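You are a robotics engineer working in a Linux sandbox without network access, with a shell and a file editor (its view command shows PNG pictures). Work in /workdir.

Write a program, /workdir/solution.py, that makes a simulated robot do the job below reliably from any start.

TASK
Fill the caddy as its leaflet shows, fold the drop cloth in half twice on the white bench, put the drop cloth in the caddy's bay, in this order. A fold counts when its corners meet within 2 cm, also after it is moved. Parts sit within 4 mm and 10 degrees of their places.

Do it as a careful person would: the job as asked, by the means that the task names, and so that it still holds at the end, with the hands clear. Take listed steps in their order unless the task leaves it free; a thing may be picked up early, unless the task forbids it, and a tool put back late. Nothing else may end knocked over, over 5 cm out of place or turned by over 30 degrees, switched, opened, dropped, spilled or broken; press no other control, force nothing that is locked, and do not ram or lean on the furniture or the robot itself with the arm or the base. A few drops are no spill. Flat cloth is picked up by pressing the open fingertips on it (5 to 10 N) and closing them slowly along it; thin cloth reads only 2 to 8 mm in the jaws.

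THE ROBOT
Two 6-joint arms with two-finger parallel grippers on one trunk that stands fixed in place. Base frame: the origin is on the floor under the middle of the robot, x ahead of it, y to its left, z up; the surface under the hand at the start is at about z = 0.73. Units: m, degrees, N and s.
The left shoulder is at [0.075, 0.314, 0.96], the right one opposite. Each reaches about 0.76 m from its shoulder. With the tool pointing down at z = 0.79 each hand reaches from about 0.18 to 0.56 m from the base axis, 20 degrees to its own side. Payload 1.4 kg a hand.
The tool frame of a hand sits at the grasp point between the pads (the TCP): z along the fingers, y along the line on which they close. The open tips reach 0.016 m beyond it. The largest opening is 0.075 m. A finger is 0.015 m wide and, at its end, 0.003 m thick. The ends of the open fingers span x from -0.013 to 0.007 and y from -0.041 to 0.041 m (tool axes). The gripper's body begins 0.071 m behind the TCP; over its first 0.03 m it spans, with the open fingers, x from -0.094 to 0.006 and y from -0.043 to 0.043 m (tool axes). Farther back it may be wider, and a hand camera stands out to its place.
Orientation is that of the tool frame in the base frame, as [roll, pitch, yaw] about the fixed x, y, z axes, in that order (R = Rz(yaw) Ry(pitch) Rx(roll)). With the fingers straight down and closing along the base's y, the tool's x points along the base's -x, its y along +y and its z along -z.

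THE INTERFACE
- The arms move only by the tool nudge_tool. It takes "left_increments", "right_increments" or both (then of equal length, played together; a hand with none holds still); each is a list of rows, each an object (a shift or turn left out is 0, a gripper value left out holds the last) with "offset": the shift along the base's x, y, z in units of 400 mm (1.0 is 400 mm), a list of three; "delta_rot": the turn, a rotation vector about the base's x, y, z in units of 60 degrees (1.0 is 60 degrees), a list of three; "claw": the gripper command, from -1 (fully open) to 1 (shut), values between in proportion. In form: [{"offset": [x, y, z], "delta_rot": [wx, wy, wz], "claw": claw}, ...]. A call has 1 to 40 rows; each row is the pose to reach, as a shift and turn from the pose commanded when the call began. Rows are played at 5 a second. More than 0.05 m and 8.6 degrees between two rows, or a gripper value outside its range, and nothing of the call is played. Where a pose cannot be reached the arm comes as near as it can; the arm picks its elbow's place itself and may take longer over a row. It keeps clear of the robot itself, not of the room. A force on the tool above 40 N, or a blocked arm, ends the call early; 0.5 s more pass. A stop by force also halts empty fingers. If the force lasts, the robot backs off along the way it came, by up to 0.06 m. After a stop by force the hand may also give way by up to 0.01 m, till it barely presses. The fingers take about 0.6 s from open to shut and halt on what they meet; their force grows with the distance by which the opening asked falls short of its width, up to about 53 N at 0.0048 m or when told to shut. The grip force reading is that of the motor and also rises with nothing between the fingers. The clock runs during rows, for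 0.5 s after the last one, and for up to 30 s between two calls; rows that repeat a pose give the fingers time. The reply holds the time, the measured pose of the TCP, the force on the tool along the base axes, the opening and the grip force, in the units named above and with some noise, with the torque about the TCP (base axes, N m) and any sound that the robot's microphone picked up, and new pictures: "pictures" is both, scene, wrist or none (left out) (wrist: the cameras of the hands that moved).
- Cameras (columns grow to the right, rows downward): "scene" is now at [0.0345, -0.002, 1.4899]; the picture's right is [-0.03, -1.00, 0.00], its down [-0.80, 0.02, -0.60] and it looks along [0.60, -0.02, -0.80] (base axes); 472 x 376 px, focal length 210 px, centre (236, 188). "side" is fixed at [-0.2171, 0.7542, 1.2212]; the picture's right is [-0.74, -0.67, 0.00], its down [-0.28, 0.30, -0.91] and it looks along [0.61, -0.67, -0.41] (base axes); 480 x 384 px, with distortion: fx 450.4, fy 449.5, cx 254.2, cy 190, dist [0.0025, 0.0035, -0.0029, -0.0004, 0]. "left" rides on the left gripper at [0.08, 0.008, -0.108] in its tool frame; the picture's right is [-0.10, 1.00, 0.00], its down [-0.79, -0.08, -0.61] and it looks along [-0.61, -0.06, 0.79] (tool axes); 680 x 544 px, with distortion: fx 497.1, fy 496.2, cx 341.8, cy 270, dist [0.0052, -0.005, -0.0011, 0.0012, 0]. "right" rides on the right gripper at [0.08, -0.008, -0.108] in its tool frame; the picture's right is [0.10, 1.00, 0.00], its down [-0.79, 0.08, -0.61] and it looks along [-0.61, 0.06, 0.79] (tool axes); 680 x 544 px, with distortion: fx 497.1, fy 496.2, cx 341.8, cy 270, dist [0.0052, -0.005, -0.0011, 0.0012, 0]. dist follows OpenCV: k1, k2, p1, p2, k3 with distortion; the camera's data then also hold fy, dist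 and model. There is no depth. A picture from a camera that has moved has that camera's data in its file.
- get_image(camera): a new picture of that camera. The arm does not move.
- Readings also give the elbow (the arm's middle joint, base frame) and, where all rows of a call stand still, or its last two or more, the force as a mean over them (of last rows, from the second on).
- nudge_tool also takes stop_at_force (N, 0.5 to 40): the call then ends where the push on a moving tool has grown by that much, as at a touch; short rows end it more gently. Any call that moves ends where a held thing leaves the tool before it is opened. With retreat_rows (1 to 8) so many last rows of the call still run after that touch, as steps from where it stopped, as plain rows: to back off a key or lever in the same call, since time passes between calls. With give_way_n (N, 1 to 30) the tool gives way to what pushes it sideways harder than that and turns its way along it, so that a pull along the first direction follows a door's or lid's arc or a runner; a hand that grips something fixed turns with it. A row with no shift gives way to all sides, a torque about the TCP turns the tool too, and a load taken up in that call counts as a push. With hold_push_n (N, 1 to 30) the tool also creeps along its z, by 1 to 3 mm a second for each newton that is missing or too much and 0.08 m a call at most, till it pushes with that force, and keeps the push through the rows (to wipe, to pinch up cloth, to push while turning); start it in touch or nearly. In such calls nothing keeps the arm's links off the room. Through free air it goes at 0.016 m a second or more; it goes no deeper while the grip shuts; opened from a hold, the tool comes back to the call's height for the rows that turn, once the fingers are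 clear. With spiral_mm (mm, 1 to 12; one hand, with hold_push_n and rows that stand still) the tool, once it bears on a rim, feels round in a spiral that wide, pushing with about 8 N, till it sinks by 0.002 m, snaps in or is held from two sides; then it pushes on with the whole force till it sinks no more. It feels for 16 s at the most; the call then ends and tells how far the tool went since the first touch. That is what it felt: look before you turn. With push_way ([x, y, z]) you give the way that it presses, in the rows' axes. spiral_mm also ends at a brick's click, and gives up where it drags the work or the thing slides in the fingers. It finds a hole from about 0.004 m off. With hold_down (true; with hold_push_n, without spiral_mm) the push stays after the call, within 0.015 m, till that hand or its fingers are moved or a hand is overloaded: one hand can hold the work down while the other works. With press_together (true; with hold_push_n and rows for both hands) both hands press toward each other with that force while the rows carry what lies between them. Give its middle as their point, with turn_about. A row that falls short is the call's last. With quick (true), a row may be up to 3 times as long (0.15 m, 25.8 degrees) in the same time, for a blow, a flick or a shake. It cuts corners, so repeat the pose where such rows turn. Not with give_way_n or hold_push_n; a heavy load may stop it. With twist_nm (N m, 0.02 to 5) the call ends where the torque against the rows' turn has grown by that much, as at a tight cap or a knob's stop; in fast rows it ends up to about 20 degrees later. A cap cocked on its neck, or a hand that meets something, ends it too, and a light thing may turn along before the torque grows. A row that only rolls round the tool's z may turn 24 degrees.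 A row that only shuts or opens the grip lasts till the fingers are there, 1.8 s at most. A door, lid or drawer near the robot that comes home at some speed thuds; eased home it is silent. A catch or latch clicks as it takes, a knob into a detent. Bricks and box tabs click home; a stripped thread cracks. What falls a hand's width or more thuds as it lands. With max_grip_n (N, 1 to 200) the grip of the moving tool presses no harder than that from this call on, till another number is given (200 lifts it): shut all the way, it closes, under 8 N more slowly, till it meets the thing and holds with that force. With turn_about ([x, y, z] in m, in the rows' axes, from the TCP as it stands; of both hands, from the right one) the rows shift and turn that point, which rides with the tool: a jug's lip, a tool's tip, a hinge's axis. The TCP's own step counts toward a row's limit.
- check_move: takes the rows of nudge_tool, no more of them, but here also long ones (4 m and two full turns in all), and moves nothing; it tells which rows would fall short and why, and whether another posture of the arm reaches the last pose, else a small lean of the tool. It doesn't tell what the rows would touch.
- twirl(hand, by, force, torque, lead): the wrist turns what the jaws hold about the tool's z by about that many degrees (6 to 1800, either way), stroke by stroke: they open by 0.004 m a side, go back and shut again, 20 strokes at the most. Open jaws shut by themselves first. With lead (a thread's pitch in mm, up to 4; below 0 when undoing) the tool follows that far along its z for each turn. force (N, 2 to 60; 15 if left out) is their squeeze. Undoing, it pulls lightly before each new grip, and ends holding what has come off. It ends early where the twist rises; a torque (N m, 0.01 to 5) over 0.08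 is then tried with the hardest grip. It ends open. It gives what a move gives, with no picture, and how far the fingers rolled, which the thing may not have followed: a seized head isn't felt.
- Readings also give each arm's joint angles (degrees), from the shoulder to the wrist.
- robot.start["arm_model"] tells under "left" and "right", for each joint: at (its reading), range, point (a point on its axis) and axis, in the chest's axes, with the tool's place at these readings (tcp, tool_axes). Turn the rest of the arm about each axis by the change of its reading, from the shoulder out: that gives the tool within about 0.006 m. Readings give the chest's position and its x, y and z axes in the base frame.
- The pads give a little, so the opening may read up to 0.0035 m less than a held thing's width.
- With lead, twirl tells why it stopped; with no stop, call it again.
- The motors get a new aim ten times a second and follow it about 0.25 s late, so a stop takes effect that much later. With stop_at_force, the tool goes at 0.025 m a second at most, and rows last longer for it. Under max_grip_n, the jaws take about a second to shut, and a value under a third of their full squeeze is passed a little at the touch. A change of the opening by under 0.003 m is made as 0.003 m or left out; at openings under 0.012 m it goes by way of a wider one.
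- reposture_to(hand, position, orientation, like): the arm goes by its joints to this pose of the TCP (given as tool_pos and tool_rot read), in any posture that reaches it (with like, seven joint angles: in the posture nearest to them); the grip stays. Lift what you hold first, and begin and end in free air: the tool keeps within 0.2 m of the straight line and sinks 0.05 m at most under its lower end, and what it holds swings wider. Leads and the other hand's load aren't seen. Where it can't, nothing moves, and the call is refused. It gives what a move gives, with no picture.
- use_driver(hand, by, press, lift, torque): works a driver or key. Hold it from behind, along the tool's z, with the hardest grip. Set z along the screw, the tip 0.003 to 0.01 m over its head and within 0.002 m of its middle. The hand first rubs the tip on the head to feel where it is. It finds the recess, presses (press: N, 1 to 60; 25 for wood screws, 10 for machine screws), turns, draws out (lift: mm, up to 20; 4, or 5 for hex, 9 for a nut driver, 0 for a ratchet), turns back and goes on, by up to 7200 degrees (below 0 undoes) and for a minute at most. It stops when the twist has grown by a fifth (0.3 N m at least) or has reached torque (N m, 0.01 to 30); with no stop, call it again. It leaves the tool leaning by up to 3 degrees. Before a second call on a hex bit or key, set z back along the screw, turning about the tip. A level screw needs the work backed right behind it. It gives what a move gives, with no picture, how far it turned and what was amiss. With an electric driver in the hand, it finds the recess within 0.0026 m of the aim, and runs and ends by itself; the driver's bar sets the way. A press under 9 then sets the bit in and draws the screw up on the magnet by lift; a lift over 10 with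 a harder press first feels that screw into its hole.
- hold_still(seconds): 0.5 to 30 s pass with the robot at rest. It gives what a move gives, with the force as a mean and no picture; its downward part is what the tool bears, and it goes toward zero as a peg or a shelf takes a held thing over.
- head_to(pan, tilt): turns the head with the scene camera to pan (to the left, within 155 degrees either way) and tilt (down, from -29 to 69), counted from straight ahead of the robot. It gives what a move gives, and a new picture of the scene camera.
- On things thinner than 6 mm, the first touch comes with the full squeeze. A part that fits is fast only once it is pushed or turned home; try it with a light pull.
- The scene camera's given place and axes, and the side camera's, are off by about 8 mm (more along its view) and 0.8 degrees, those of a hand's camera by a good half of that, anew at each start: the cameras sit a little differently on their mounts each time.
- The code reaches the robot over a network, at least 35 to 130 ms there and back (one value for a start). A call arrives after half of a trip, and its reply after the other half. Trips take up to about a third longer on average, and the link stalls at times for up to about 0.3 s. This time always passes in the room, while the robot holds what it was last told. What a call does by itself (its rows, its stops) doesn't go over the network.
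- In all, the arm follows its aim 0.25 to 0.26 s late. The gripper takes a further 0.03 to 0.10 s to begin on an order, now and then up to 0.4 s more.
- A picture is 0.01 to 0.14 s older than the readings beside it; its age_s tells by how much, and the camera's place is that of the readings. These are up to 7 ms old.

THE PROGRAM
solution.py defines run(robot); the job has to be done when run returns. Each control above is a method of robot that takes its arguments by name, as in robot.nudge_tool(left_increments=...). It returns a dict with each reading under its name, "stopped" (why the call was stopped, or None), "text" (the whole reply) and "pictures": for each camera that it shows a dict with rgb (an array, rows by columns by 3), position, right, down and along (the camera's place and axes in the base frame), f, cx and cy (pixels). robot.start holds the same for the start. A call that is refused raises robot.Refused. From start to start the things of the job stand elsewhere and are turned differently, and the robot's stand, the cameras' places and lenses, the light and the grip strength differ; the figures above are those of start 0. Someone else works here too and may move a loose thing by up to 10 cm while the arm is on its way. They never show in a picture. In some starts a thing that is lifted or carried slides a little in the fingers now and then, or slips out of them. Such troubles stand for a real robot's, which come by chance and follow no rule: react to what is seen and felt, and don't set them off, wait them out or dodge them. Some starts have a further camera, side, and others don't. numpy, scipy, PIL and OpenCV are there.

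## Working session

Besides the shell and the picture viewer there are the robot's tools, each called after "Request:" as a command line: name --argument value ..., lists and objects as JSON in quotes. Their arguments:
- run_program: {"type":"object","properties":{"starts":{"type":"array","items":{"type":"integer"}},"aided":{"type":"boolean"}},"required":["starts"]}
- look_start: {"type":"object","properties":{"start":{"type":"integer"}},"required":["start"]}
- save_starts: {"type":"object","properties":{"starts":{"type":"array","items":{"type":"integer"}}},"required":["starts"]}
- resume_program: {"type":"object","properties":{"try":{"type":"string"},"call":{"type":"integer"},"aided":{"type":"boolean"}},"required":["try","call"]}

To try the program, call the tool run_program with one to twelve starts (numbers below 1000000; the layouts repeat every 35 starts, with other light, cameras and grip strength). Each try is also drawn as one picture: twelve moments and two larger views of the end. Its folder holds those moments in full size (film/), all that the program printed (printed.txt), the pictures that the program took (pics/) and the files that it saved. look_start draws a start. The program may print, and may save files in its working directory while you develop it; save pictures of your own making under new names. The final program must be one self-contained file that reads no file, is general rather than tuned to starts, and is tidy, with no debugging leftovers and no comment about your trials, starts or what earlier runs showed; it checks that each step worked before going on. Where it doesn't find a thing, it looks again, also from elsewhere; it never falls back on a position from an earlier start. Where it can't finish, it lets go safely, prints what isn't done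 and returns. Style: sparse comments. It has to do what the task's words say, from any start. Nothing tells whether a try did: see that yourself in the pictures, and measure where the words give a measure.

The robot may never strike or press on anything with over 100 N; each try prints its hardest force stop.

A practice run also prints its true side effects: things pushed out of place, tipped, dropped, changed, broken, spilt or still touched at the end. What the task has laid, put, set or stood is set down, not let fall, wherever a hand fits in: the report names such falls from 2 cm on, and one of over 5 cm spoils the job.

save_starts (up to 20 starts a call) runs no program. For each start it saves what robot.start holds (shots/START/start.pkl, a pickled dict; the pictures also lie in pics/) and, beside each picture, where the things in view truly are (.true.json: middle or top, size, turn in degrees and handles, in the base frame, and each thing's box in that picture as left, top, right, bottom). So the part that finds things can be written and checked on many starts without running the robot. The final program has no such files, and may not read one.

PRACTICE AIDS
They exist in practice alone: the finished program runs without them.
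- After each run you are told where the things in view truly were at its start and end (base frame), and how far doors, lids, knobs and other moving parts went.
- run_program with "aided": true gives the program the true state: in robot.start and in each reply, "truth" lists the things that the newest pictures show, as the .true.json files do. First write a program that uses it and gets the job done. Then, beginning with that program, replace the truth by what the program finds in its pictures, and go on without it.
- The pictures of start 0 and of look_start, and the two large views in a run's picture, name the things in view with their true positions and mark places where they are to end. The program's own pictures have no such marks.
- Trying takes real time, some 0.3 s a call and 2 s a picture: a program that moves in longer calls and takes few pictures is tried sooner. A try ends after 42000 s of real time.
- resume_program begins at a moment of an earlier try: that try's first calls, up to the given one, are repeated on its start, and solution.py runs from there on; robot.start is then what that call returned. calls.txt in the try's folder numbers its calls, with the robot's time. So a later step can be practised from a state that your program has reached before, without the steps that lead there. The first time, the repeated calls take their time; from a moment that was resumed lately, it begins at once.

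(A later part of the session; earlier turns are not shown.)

```bash
cd /workdir; cat > /tmp/a2.py <<'E'
import json,glob,numpy as np
np.set_printoptions(precision=1,suppress=True,linewidth=170)
rows=[]
for f in sorted(glob.glob('runs/034_start*/log.txt')):
    s=int(f.split('start')[1].split('/')[0])
    for l in open(f):
        if 'SCAN' in l:
            d=json.loads(l.split('SCAN')[1]); d['s']=s; rows.append(d)
two=[d for d in rows if d['tag'].startswith('two')]
for s in sorted({d['s'] for d in two})[:4]:
    print('start',s)
    for d in two:
        if d['s']==s:
            V=d['V'];h=np.array(d['hang']);c=np.array(d['laid'])
            print(' %s dep %2.0f rollL %3.0f pull %3.0f sp %.2f| hang way'%(d['tag'],V['depth'],V['rollL'],V['pull'],V['speed']),h[:,1],'z',h[:,2],'| laid',c[:,1],c[:,0],'%.0f'%d['spread'])
E
python /tmp/a2.py; cat src/f_hands.py
```

```text
start 1
 two0 dep 30 rollL   0 pull   0 sp 0.25| hang way [0. 0. 0. 0.] z [0. 0. 0. 0.] | laid [  9.7 -18.1 -68.6  76.9] [-37.7 -49.   24.5  62.1] 150
start 2
 two0 dep 30 rollL   0 pull   0 sp 0.25| hang way [0. 0. 0. 0.] z [0. 0. 0. 0.] | laid [ 8.8 -2.1 -4.8 -1.9] [-0.9 -3.  -1.3  5.2] 14
 two dep 30 rollL   0 pull   0 sp 0.25| hang way [ 11.9 -14.5  -3.3   5.9] z [ 1.7  3.7 -3.3 -2.3] | laid [10.5 -1.7 -5.3 -3.5] [-0.6 -3.4 -1.4  5.4] 16
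 two dep 36 rollL  14 pull   1 sp 0.29| hang way [ 16.9 -15.4 -16.1  14.7] z [-0.3  6.7 -2.3 -4.3] | laid [12.6 -1.7 -6.2 -4.7] [-3.2 -2.4 -0.1  5.7] 20
 two dep 14 rollL -19 pull  -7 sp 0.11| hang way [ 16.3 -11.9 -12.    7.6] z [ 3.8  0.8 -2.2 -2.2] | laid [10.5 -1.2 -4.8 -4.5] [ 1.5 -3.5 -1.5  3.6] 16
 two dep 16 rollL   1 pull   9 sp 0.15| hang way [14.6 -8.  -7.8  1.1] z [ 4.  2. -2. -4.] | laid [14.7 -2.9 -6.3 -5.4] [-4.  -0.2 -1.4  5.6] 22
 two dep 31 rollL  30 pull  -1 sp 0.45| hang way [ 18.3 -17.4  -6.4   5.5] z [ 0.5  4.5 -2.5 -2.5] | laid [ 6.4 -1.4 -7.6  2.6] [-3.1 -5.1 -1.3  9.4] 15
 two dep 47 rollL  30 pull  -7 sp 0.33| hang way [12.9 -8.6 -6.7  2.4] z [ 0.5  4.5 -1.5 -3.5] | laid [11.2  0.2 -6.  -5.4] [-1.8 -3.9 -0.2  5.9] 18
 two dep 40 rollL   5 pull  -7 sp 0.22| hang way [ 13.5 -10.8  -6.4   3.7] z [-0.7  6.3 -2.7 -2.7] | laid [ 7.6  3.1 -6.1 -4.6] [ 2.3 -6.8 -2.2  6.7] 16
 two dep 31 rollL  29 pull   9 sp 0.18| hang way [ 17.  -12.7 -10.3   6. ] z [-0.5  7.5 -2.5 -4.5] | laid [11.7 -0.7 -6.4 -4.6] [-2.7 -2.4 -0.8  5.9] 18
 two dep 14 rollL  -9 pull  -6 sp 0.66| hang way [11.7 -6.5 -3.7 -1.5] z [ 3.  3. -3. -3.] | laid [11.3 -1.6 -4.9 -4.7] [ 1.3 -0.3 -4.6  3.6] 17
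 two dep 34 rollL  18 pull   8 sp 0.39| hang way [14.5 -8.1 -6.1 -0.3] z [ 3.  4. -3. -4.] | laid [12.7 -2.8 -5.  -4.9] [-0.9 -0.8 -1.2  2.9] 18
 two dep 47 rollL  11 pull   7 sp 0.17| hang way [15.  -7.3 -5.4 -2.3] z [ 1.  5. -3. -3.] | laid [ 9.4  2.7 -6.4 -5.8] [ 0.3 -5.2 -0.6  5.5] 16
 two dep 30 rollL   0 pull   0 sp 0.25| hang way [10.6 -5.  -4.6 -1. ] z [ 2.5  2.5 -2.5 -2.5] | laid [11.4 -0.8 -5.9 -4.7] [-0.  -2.9 -2.5  5.4] 18
start 3
 two0 dep 30 rollL   0 pull   0 sp 0.25| hang way [0. 0. 0. 0.] z [0. 0. 0. 0.] | laid [ 6.5 -1.5 -4.1 -0.9] [-1.7 -4.8  1.1  5.4] 12
 two dep 30 rollL   0 pull   0 sp 0.25| hang way [16.1 -9.6 -7.9  1.3] z [ 0.8  4.8 -2.2 -3.2] | laid [ 8.2 -0.7 -5.1 -2.4] [-3.2 -1.9  1.3  3.7] 15
 two dep 18 rollL -17 pull   2 sp 0.53| hang way [16.3 -8.  -9.   0.7] z [ 4.2  2.2 -3.8 -2.8] | laid [ 8.1 -0.6 -5.2 -2.3] [-5.7  0.7  2.9  2.1] 16
 two dep 37 rollL  33 pull  -6 sp 0.11| hang way [ 14.9 -16.7  -4.7   6.5] z [-2.5  7.5 -2.5 -2.5] | laid [ 6.7  0.4 -5.6 -1.5] [-2.  -2.4  2.2  2.2] 14
 two dep 29 rollL  17 pull   4 sp 0.13| hang way [11.5 -5.7 -4.7 -1.1] z [ 0.  7. -3. -4.] | laid [ 7.2  1.2 -5.8 -2.6] [-2.9 -2.4  2.5  2.8] 15
 two dep 25 rollL -19 pull   0 sp 0.21| hang way [16.2 -7.  -6.5 -2.7] z [ 3.  5. -4. -4.] | laid [ 9.8 -0.1 -5.7 -4. ] [-5.1  0.5  3.   1.6] 18
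 two dep 31 rollL   6 pull   7 sp 0.43| hang way [14.5 -6.3 -6.3 -1.9] z [ 1.8  4.8 -3.2 -3.2] | laid [ 8.6  3.  -6.6 -4.9] [-4.8 -2.3  4.3  2.8] 18
 two dep 20 rollL  25 pull   8 sp 0.30| hang way [20.  -6.2 -8.8 -5. ] z [ 1.8  8.8 -5.2 -5.2] | laid [12.4  1.8 -7.8 -6.4] [-5.8 -3.   3.6  5.3] 23
 two dep 16 rollL   4 pull  -3 sp 0.27| hang way [ 26.5  -9.1 -11.   -6.4] z [ 2.2  7.2 -4.8 -4.8] | laid [10.4  3.7 -7.9 -6.2] [-4.5 -2.8  4.4  2.9] 21
 two dep 23 rollL  31 pull  -1 sp 0.15| hang way [15.2 -4.4 -9.2 -1.5] z [ 0.  8. -3. -5.] | laid [ 4.8  3.8 -4.9 -3.7] [-0.5 -4.3  2.   2.8] 11
 two dep 30 rollL  17 pull   1 sp 0.56| hang way [17.7 -6.3 -7.5 -3.9] z [-0.8  9.2 -3.8 -4.8] | laid [10.1  2.6 -8.3 -4.4] [-4.9 -2.   4.   3. ] 21
 two dep 26 rollL  32 pull  -7 sp 0.52| hang way [ 17.9 -18.7  -0.9   1.7] z [ 2.3 10.3 -5.7 -6.7] | laid [ 8.2  1.9 -6.  -4.1] [-2.1 -2.6  2.6  2.1] 16
 two dep 30 rollL   0 pull   0 sp 0.25| hang way [14.2 -9.3 -7.1  2.3] z [ 1.7  6.7 -4.3 -4.3] | laid [ 9.8  4.  -7.5 -6.3] [-4.9 -3.4  3.8  4.5] 20
start 5
 two0 dep 30 rollL   0 pull   0 sp 0.25| hang way [0. 0. 0. 0.] z [0. 0. 0. 0.] | laid [ 7.  -2.5 -3.5 -1. ] [-2.  -2.7  1.6  3.1] 11
 two dep 30 rollL   0 pull   0 sp 0.25| hang way [ 6.9 -3.3 -3.8  0.1] z [ 1.  4. -2. -3.] | laid [11.3 -3.7 -4.7 -3. ] [-4.2 -2.4  2.   4.6] 17
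 two dep 41 rollL  14 pull  -1 sp 0.13| hang way [14.1 -7.  -7.9  0.8] z [-0.8  7.2 -0.8 -5.8] | laid [12.8 -3.4 -5.1 -4.3] [-4.3 -3.3  2.3  5.2] 20
 two dep 10 rollL   6 pull   4 sp 0.23| hang way [ 20.9  -9.9 -11.8   0.8] z [ 1.8  6.8 -3.2 -5.2] | laid [15.4 -3.9 -7.8 -3.7] [-6.2 -1.3  3.8  3.8] 25
 two dep 25 rollL  34 pull   3 sp 0.12| hang way [ 18.5  -8.7 -12.5   2.7] z [-1.5 10.5 -1.5 -7.5] | laid [12.1 -1.5 -8.2 -2.4] [-5.1 -1.7  4.1  2.7] 23
 two dep 43 rollL  -6 pull   7 sp 0.17| hang way [11.1 -4.4 -5.4 -1.3] z [ 4.  4. -3. -5.] | laid [11.6 -3.9 -4.9 -2.7] [-5.2 -1.3  3.   3.5] 19
 two dep 27 rollL  -1 pull  -0 sp 0.37| hang way [ 6.4 -2.5 -3.5 -0.4] z [ 2.5  3.5 -1.5 -4.5] | laid [ 9.4 -0.2 -5.1 -4.1] [-4.5 -2.   3.4  3.1] 17
 two dep 36 rollL  13 pull   7 sp 0.10| hang way [11.5 -5.  -6.9  0.4] z [ 2.3  2.3 -2.7 -1.7] | laid [14.9 -4.2 -5.4 -5.2] [-6.4 -0.5  2.9  3.9] 23
 two dep 23 rollL -17 pull  -7 sp 0.20| hang way [10.4 -4.9 -5.1 -0.5] z [ 6.8 -0.2 -3.2 -3.2] | laid [11.3 -0.3 -5.6 -5.4] [-3.1 -4.3  3.2  4.2] 18
 two dep 19 rollL   1 pull  -1 sp 0.54| hang way [10.6 -3.5 -6.4 -0.8] z [ 5.3  5.3 -4.7 -5.7] | laid [13.7 -3.2 -4.9 -5.6] [-4.8 -2.5  3.   4.3] 21
 two dep 28 rollL   7 pull   1 sp 0.51| hang way [ 9.4 -2.4 -6.3 -0.7] z [ 6.5  4.5 -4.5 -6.5] | laid [15.1 -4.2 -5.2 -5.7] [-6.4 -1.5  2.9  5. ] 24
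 two dep 33 rollL  20 pull  -8 sp 0.16| hang way [ 7.9 -0.1 -5.  -2.8] z [ 1.5  5.5 -3.5 -3.5] | laid [11.8 -1.3 -5.9 -4.7] [-4.3 -3.   3.3  4. ] 19
 two dep 30 rollL   0 pull   0 sp 0.25| hang way [ 8.8 -1.6 -5.2 -2.1] z [ 3.8  2.8 -3.2 -3.2] | laid [12.3 -2.5 -4.7 -5.1] [-4.4 -1.7  2.   4.1] 19


class Worker(Body):
    """Moves about the bench and looks at it."""

    def __init__(self, robot):
        super().__init__(robot)
        self.world = None

    def picture(self, arm):
        """What the arm's camera shows now."""
        pictures = self.reply.get('pictures') or {}
        if arm.name not in pictures:
            pictures = self.robot.get_image(camera=arm.name)['pictures']
        return View(pictures[arm.name], arm).hide_gripper()

    def look_round(self, pan, tilt):
        return View(self.call('head_to', pan=pan, tilt=tilt)['pictures']['scene'])

    def parking(self, arm):
        out = radians(72) * arm.side
        return at_height(arm.base + 0.33 * level(out), 0.98), hand_frame(out, 0.1)

    def route(self, arm, pose, load=None, start=None):
        """The lowest joint path to the pose that keeps clear of everything."""
        spheres = hand_spheres(max(arm.opening, arm.width))
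        spheres = spheres if load is None else np.vstack([spheres, load.spheres()])
        skip = () if load is None else (load.name,)
        start = arm.q if start is None else start
        ends = arm.pose(start), pose
        best = -1, None
        for z in np.arange(min(ends[0][0][2], pose[0][2]), 1.02, 0.025):
            over = [arm.raised(p, R, z) for p, R in ends]
            try:
                rise = arm.line(over[:1], start)
                across = arm.arc(over[1], rise[-1])
                path = np.vstack([rise, across, arm.line([pose], across[-1])])
            except Trouble:
                continue
            p, R = arm.pose(path)
            gone, away = arm.effort(path), np.minimum(norm(p - p[0], axis=1), norm(p - p[-1], axis=1))
            margins = (self.world.clearance(spheres, p, R, skip) - np.minimum(0.024, 0.01 * np.minimum(gone, gone[-1] - gone)),
                       4 * (trunk_clearance(arm, spheres, p, R) - np.minimum(0.008, 0.1 * away)))
            margin = min(m.min() - min(0, m[0], m[-1]) for m in margins)
            best = max(best, (margin, path), key=lambda option: option[0])
            if margin >= -0.001:
                break
        if best[0] < -0.015:
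            raise Trouble(f'no free way for the {arm.name} hand')
        return best[1]

    def detour(self, arm, pose, other):
        """A joint path to the pose that also keeps clear of the other arm."""
        best = -1, None
        for back in (0, 0.09, 0.18, 0.24):
            via = pose[0] + back * (0.3 * UP - level(bearing(pose[0] - arm.base))), pose[1]
            if trunk_clearance(arm, hand_spheres(OPEN), *via) < 0.012:
                via = pose[0] + back * (0.3 * UP + arm.side * NORTH), pose[1]
            with suppress(Trouble):
                path = self.route(arm, via)
                path = np.vstack([path, arm.line([pose], path[-1])])
                best = max(best, (arms_gap({arm: path, other: other.q}, 0.05).min(), path), key=lambda option: option[0])
            if best[0] > 0.018:
                break
        log('   GAPS sidle %.3f back %.2f' % (best[0], back))  #D
        if best[0] < 0.005:
            raise Trouble(f'the {other.name} arm is in the way')
        return best[1]

    def travel(self, goals, load=None, speed=1.0, stay=False, **options):
        """An idle arm makes way, unless it holds something or is to stay."""
        paths = {arm: self.route(arm, pose, load) for arm, pose in goals.items()}
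        for idle in set(self.arms) - set(goals):
            if stay or idle.opening == 0:
                paths = {arm: self.detour(arm, pose, idle) for arm, pose in goals.items()}
            elif arms_gap({**paths, idle: idle.q}, OPEN).min() < 0.06:
                self.move({idle: self.route(idle, self.parking(idle))})
        self.move(paths, speed, **options)
        for arm, (p, _) in goals.items():
            if norm(arm.pose()[0] - p) > 0.03:
                raise Blocked(f'the {arm.name} hand was stopped on its way')

    def park(self, *arms):
        away = {arm: self.parking(arm) for arm in arms if norm(arm.pose()[0] - self.parking(arm)[0]) > 0.05}
        if away:
            self.travel(away)

    def viewpoint(self, arm, target, distance, swing, pitch, lowest=0.9, row=130):
        """The usable pose nearest to one that shows target in that row, swing degrees off the arm's direction."""
        swings, pitches, distances = (a.ravel() for a in np.meshgrid(
            np.arange(-60, 61, 15), np.arange(-25, 46, 10), np.arange(-0.09, 0.16, 0.03)))
        R = hand_frame(bearing(target - arm.base) + radians(swing + swings), radians(pitches))
        ray = R @ arm.eye[1] @ unit(np.array([0, (row - 270) / 497, 1]))
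        p = target - ray * (distance + distances)[:, None] - R @ arm.eye[0]
        cost = np.abs(swings) / 30 + np.abs(pitches - pitch) / 20 + np.abs(distances) / 0.05
        cost += 100 * ((arm.slack(p, R) < 0.08) | (p[:, 2] < lowest) | (trunk_clearance(arm, hand_spheres(OPEN), p, R) < 0.02))
        cost += 100 * (self.world.clearance(hand_spheres(OPEN), p, R) < 0.03) + 100 * (np.abs(bearing(p - arm.base)) > 1.6)
        best = cost.argmin()
        return (p[best], R[best]) if cost[best] < 100 else None

    def overview(self):
        """Rough places of caddy, board and cloth from the head camera."""
        self.move({arm: arm.arc(self.parking(arm)) for arm in self.arms}, openings={arm: OPEN for arm in self.arms})
        for pan, tilt in ((0, 56), (-12, 50), (12, 62)):
            view = self.look_round(pan, tilt)
            found = [find_landmark(Caddy([0.47, -0.35, 0]), view, radians(np.arange(0, 360, 6))),
                     find_landmark(Board([0.42, 0.28, 0]), view, radians(np.arange(-180, 0, 6))),
                     find_landmark(Sheet([0.45, 0.05, 0]), view, radians(np.arange(-24, 25, 4)))]
            if min(share for _, share in found) > 0.35:
                return World(*(mark for mark, _ in found), self.arms)
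        raise Trouble('caddy, board and cloth were not all found')

    def look_down(self):
        """Pictures of the landmarks from high up and from many sides, with the postures."""
        world = self.world
        holes, board, sheet = world.caddy.world([0, -0.12, 0.02]), world.board.frame[0], world.sheet
        wishes = {self.left: [(board + [-0.06, 0, 0], 0.42, 0, -15), (board + [-0.14, 0.02, 0], 0.36, 10, -25),
                              (board + [0.03, 0.03, 0], 0.36, 50, -5), (board + [0.17, 0.02, 0], 0.36, 0, -15),
                              (board + [0.13, 0, 0], 0.32, -50, 5), (board + [0.1, -0.03, 0], 0.3, 30, 25),
                              (sheet.world([0.08, 0.05, 0]), 0.34, 0, 25), (sheet.world([-0.13, 0.12, 0]), 0.33, -30, 5)],
                  self.right: [(holes, 0.36, 0, -5), (holes, 0.26, -45, 5), (holes, 0.22, 0, 35), (holes, 0.24, 45, 15),
                               (sheet.world([-0.1, -0.08, 0]), 0.33, 20, 5), (sheet.world([0.1, -0.08, 0]), 0.32, -20, 25),
                               (holes, 0.2, 15, -15), (world.caddy.frame[0], 0.36, -15, 15)]}
        shots = {arm: [] for arm in self.arms}
        for pair in zip(*wishes.values()):
            goals = {arm: self.viewpoint(arm, *wish) or self.parking(arm) for arm, wish in zip(wishes, pair)}
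            if goals[self.left][0][1] - goals[self.right][0][1] < 0.25:
                goals[self.right] = self.parking(self.right)
            self.move({arm: arm.arc(pose) for arm, pose in goals.items()}, rest=1, pictures='wrist')
            for arm in goals:
                shots[arm].append((self.reply['pictures'][arm.name], arm.q))
        return shots

    def look_across(self):
        """Low pictures from where each arm reaches over to the other's side."""
        world, views = self.world, []
        for arm, mark in ((self.right, world.board), (self.left, world.caddy)):
            for x, y, pitch, swing in ((0.3, 0.02, 0.4, 0.4), (0.35, 0.08, 0.6, 0)):
                p = np.array([x, 0.5 * world.sheet.place[1] - 0.02 - y * arm.side, 0.875])
                heading = bearing(p - arm.base)
                heading += np.clip(wrap(bearing(mark.frame[0] - p) - heading), -swing, swing)
                with suppress(Trouble):
                    self.travel({arm: (p, hand_frame(heading, pitch))}, rest=1, pictures='wrist')
                    views.append(self.picture(arm))
        return views

    def refine(self, sightings, views):
        """Adjust all to these sightings, and then to ever closer ones in the views."""
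        world = self.world
        for scale in (20, 6, 2):
            adjust(sightings, self.arms, world.landmarks, scale)
        for reach in (5, 3, 2):
            sightings = [s for view in views for s in sight(view, world.landmarks, reach)]
            adjust(sightings, self.arms, world.landmarks, reach / 4)
        world.parts = {i: world.brush_at_home(i) for i in range(3)}
        return sightings

    def survey(self):
        """Calibrate both arms on the landmarks. Gives the left hand's pictures from above."""
        world, views, sightings = self.world, [], []
        for (arm, shots), mark in zip(self.look_down().items(), (world.board, world.caddy)):
            if not calibrate_eye(arm, [picture for picture, _ in shots]):
                raise Trouble(f'the {arm.name} camera does not show its fingers')
            own = [View(picture, arm, q).hide_gripper() for picture, q in shots]
            if calibrate_arm(arm, own, mark) < 150:
                raise Trouble(f'the {arm.name} camera does not show its landmark')
            sheet = sweep(world.sheet, own, 0.04, 0.004, radians(np.arange(-4, 5)), 4)[0][1]
            sightings += [s for view in own for s in sight(view, [mark])]
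            sightings += [(view, world.sheet, *rest) for view in own for _, _, *rest in sight(view, [sheet], 5)]
            views += own
        sightings = self.refine(sightings, views)
        low = [view for view in self.look_across() if lock_on(view, world.landmarks, 35)]
        log('low views', len(low))  #D
        self.refine(sightings + [s for view in low for s in sight(view, world.landmarks)], views + low)
        return [view for view in views if view.arm is self.left]
```

```bash
cd /workdir; ls runs/043_start30/pics | awk -F_ '$1>=395 && $1<=500' | grep png | tr '\n' ' '; echo; grep -n -B12 -A40 "431 t909" runs/043_start30/log.txt | cut -c1-200; cat /tmp/pp.py
```

```text
400_right.png 401_right.png 402_scene.png 404_scene.png 405_left.png 405_right.png 411_left.png 417_left.png 424_left.png 429_left.png 434_right.png 442_right.png 444_left.png 445_side.png 449_side.png 453_side.png 457_left.png 466_right.png 471_left.png 478_left.png 480_left.png 481_side.png 486_left.png 495_right.png 
685-   GAPS 0.000  0/0
686-   >> 410 t877 located Half [ 0.323   0.1522 -0.8222] share 0.95 [[2.6,2.6],[4.2,-0.0],[5.6,0.0],[5.3,4.1]] xo,e [2.1,0.8]
687-   GAPS 0.000  0/0 | 0/0
688-   GAPS sidle 0.064 back 0.00
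689-   GAPS sidle 0.049 back 0.00
690-   GAPS tips score 53 fitting 59 of 79
691-   >> 418 t892 set r seen [-2.4,0.4,1.7] read [1.3,-0.1,-2.4] F 11 w 42.9
692-   GAPS tips score 49 fitting 63 of 115
693-   >> 423 t898 set l seen [13.6,-1.2,2.6] read [4.5,1.1,3.6] F 13 w 41.8
694-   GAPS tips score 58 fitting 62 of 103
695-   >> 430 t905 set l seen [-1.6,0.5,2.6] read [-7.4,3.3,3.4] F 11 w 42.2
696-431 closed left p [0.3294 0.1504 0.7487] pitch 27.8 F [-1.9 -0.3 12.6] w 0.0022 g 47.2 stop None
697:   >> 431 t909 led w [2.2,42.9] moved [[-11,-20],[-12,24],[-12,21],[-11,-20]]
698-   GAPS 0.000  0/0
699-   >> 438 t924 located Half [ 0.3244  0.1552 -0.8264] share 0.78 [[1.2,-4.1],[-3.6,15.7],[-2.2,14.3],[6.1,-0.4]] xo,e [3.2,1.2]
700-   GAPS 0.000  0/0 | 0/0
701-   GAPS sidle 0.060 back 0.00
702-   GAPS sidle 0.055 back 0.00
703-   GAPS tips score 51 fitting 47 of 77
704-   >> 446 t939 set r seen [-0.4,3.5,2.3] read [1.0,0.4,-2.4] F 13 w 42.9
705-   GAPS tips score 53 fitting 50 of 80
706-   >> 453 t947 set r seen [-1.4,-2.3,2.4] read [-0.2,-5.4,-2.1] F 11 w 42.9
707-   GAPS tips score 51 fitting 49 of 80
708-   >> 460 t955 set r seen [-0.3,1.0,3.0] read [2.2,-3.0,-2.2] F 10 w 42.9
709-   GAPS tips score 42 fitting 44 of 107
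710-   >> 464 t959 set l seen [9.6,5.0,3.2] read [5.5,3.1,3.8] F 11 w 41.8
711-   GAPS tips score 43 fitting 50 of 109
712-   >> 471 t967 set l seen [1.4,0.2,2.7] read [-2.0,-1.0,3.5] F 11 w 41.8
713-472 closed left p [0.3308 0.1462 0.7487] pitch 28.0 F [-1.2  0.5 12.8] w 0.0041 g 36.5 stop None
714-   >> 472 t971 led w [4.1,42.9] moved [[-2,-13],[-2,11],[-3,15],[1,-4]]
715-475 closed right p [0.4494 0.0176 0.7444] pitch 25.6 F [-2.1 -1.6 11.1] w 0.0033 g 53.7 stop None
716-   >> 475 t980 led w [4.1,3.3] moved [[9,1],[9,-3],[9,-1],[9,0]]
717-   >> 479 t982 pinched w [4.1,3.0] moved [[-1,-1],[-3,-1],[-2,-2],[0,0]]
718-   GAPS SITE 0.340 -0.015 -15 cost 0.99
719-   GAPS 0.001  0/0 0/1 0/0 0/0 | -1/9 -25/23 -21/27 -13/59
720-   >> 482 t987 carried 3 w [4.1,3.0] 36 [[12,9,1],[-10,-2,6],[-10,1,12],[9,-8,-18]] z 2
721-   STATE 8 [163, -1, -1, 28, 1, -25, 4, -5]
722-   STATE 12 [164, 2, -1, 28, 36, -15, -4, -16]
723-   >> 486 t997 carried 12 w [3.7,3.3] 35 [[6,22,-1],[-7,-10,0],[-7,-3,-1],[8,-9,4]] z 1
724-   GAPS sidle 0.039 back 0.00
725-   follow Caddy [ 3. -7.  0.] 0.69 0.70
726-   caddy [0. 0. 0.] 0.00
727-   >> 494 t1016 bench  w [35.5,24.1] 36 [[7,23,-1],[-7,-11,0],[-7,-3,-1],[7,-8,3]] z 1
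728-   >> 500 t1028 again  w [3.0,24.1] 36 [[7,23,-1],[-7,-11,0],[-7,-4,-1],[7,-7,2]] z 1
729-   GAPS 0.000  0/0
730-   GAPS sidle 0.063 back 0.00
731-   >> 503 t1033 located Quarter [ 0.3516 -0.0162 -0.1835] share 0.61 [[8.9,34.4],[1.9,-1.3],[0.7,5.6],[15.0,5.0]] 36
732-   GAPS 0.000  0/0 | -5/10
733-   GAPS sidle 0.058 back 0.00
734-   >> 511 t1051 corners 0 w [2.6,3.3] 46 [[11,24,15],[26,-7,-15],[27,-5,-15],[27,-4,1]]
735-   >> 517 t1058 corners 0.007 w [2.6,3.7] 44 [[17,22,3],[35,-8,-24],[35,-2,-25],[33,-3,-6]]
736-   GAPS sidle 0.063 back 0.00
737-   GAPS 0.002  -4/19 -6/37 -11/20 -21/39
import cv2,numpy as np,sys,os
P='/workdir/runs/%s/pics/'%sys.argv[1]; W=int(os.environ.get('W',520)); N=int(os.environ.get('N',3))
ims=[]
for n in sys.argv[2:]:
    im=cv2.imread(P+n+'.png'); im=cv2.resize(im,(W,int(W*.8)),interpolation=cv2.INTER_AREA); cv2.putText(im,n,(4,16),0,.5,(0,0,255),2); ims.append(im)
while len(ims)%N: ims.append(np.zeros_like(ims[0]))
cv2.imwrite('/tmp/s.png',np.vstack([np.hstack(ims[i:i+N]) for i in range(0,len(ims),N)]))
```

```bash
cd /workdir; ls runs/043_start30/pics | grep -E "left" | tail -22 | tr '\n' ' '; cat dev/sheet.py; W=460 N=3 python dev/sheet.py 043_start30 left 430 432 437 464 471 473
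```

```text
471_left.json 471_left.png 478_left.json 478_left.png 480_left.json 480_left.png 486_left.json 486_left.png 513_left.json 513_left.png 520_left.json 520_left.png 522_left.json 522_left.png 525_left.json 525_left.png 530_left.json 530_left.png 545_left.json 545_left.png 551_left.json 551_left.png # sheet.py run cam calls... -> /tmp/s.png ; cam may be a list like side,left ; crop via env CROP=x0,y0,x1,y1 (side/scene), K scale
exec(open('/workdir/dev/lib.py').read())
run,cams=sys.argv[1],sys.argv[2].split(',');C=calls(run);want=[int(x) for x in sys.argv[3:]]
crop=[int(x) for x in os.environ['CROP'].split(',')] if 'CROP' in os.environ else None
W=int(os.environ.get('W',400));ims=[]
for i in want:
    for j in range(i,len(C)):
        p=C[j][2].get('pictures') or {}
        hit=[c for c in cams if c in p]
        if hit:
            for c in hit:
                im=cv2.imdecode(p[c]['rgb'],1)[...,::-1]
                if crop: im=im[crop[1]:crop[3],crop[0]:crop[2]]
                im=cv2.resize(im,(W,int(W*im.shape[0]/im.shape[1])),interpolation=cv2.INTER_CUBIC if W>im.shape[1] else cv2.INTER_AREA).copy()
                cv2.putText(im,f'{j} {c}',(4,16),0,.5,(0,0,255),2);ims.append(im)
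            break
n=int(os.environ.get('N',4));h=max(i.shape[0] for i in ims)
out=np.zeros((h*((len(ims)+n-1)//n),W*n,3),np.uint8)
for k,im in enumerate(ims): out[h*(k//n):h*(k//n)+im.shape[0],W*(k%n):W*(k%n+1)]=im
cv2.imwrite(os.environ.get('O','/tmp/s.png'),out)
```

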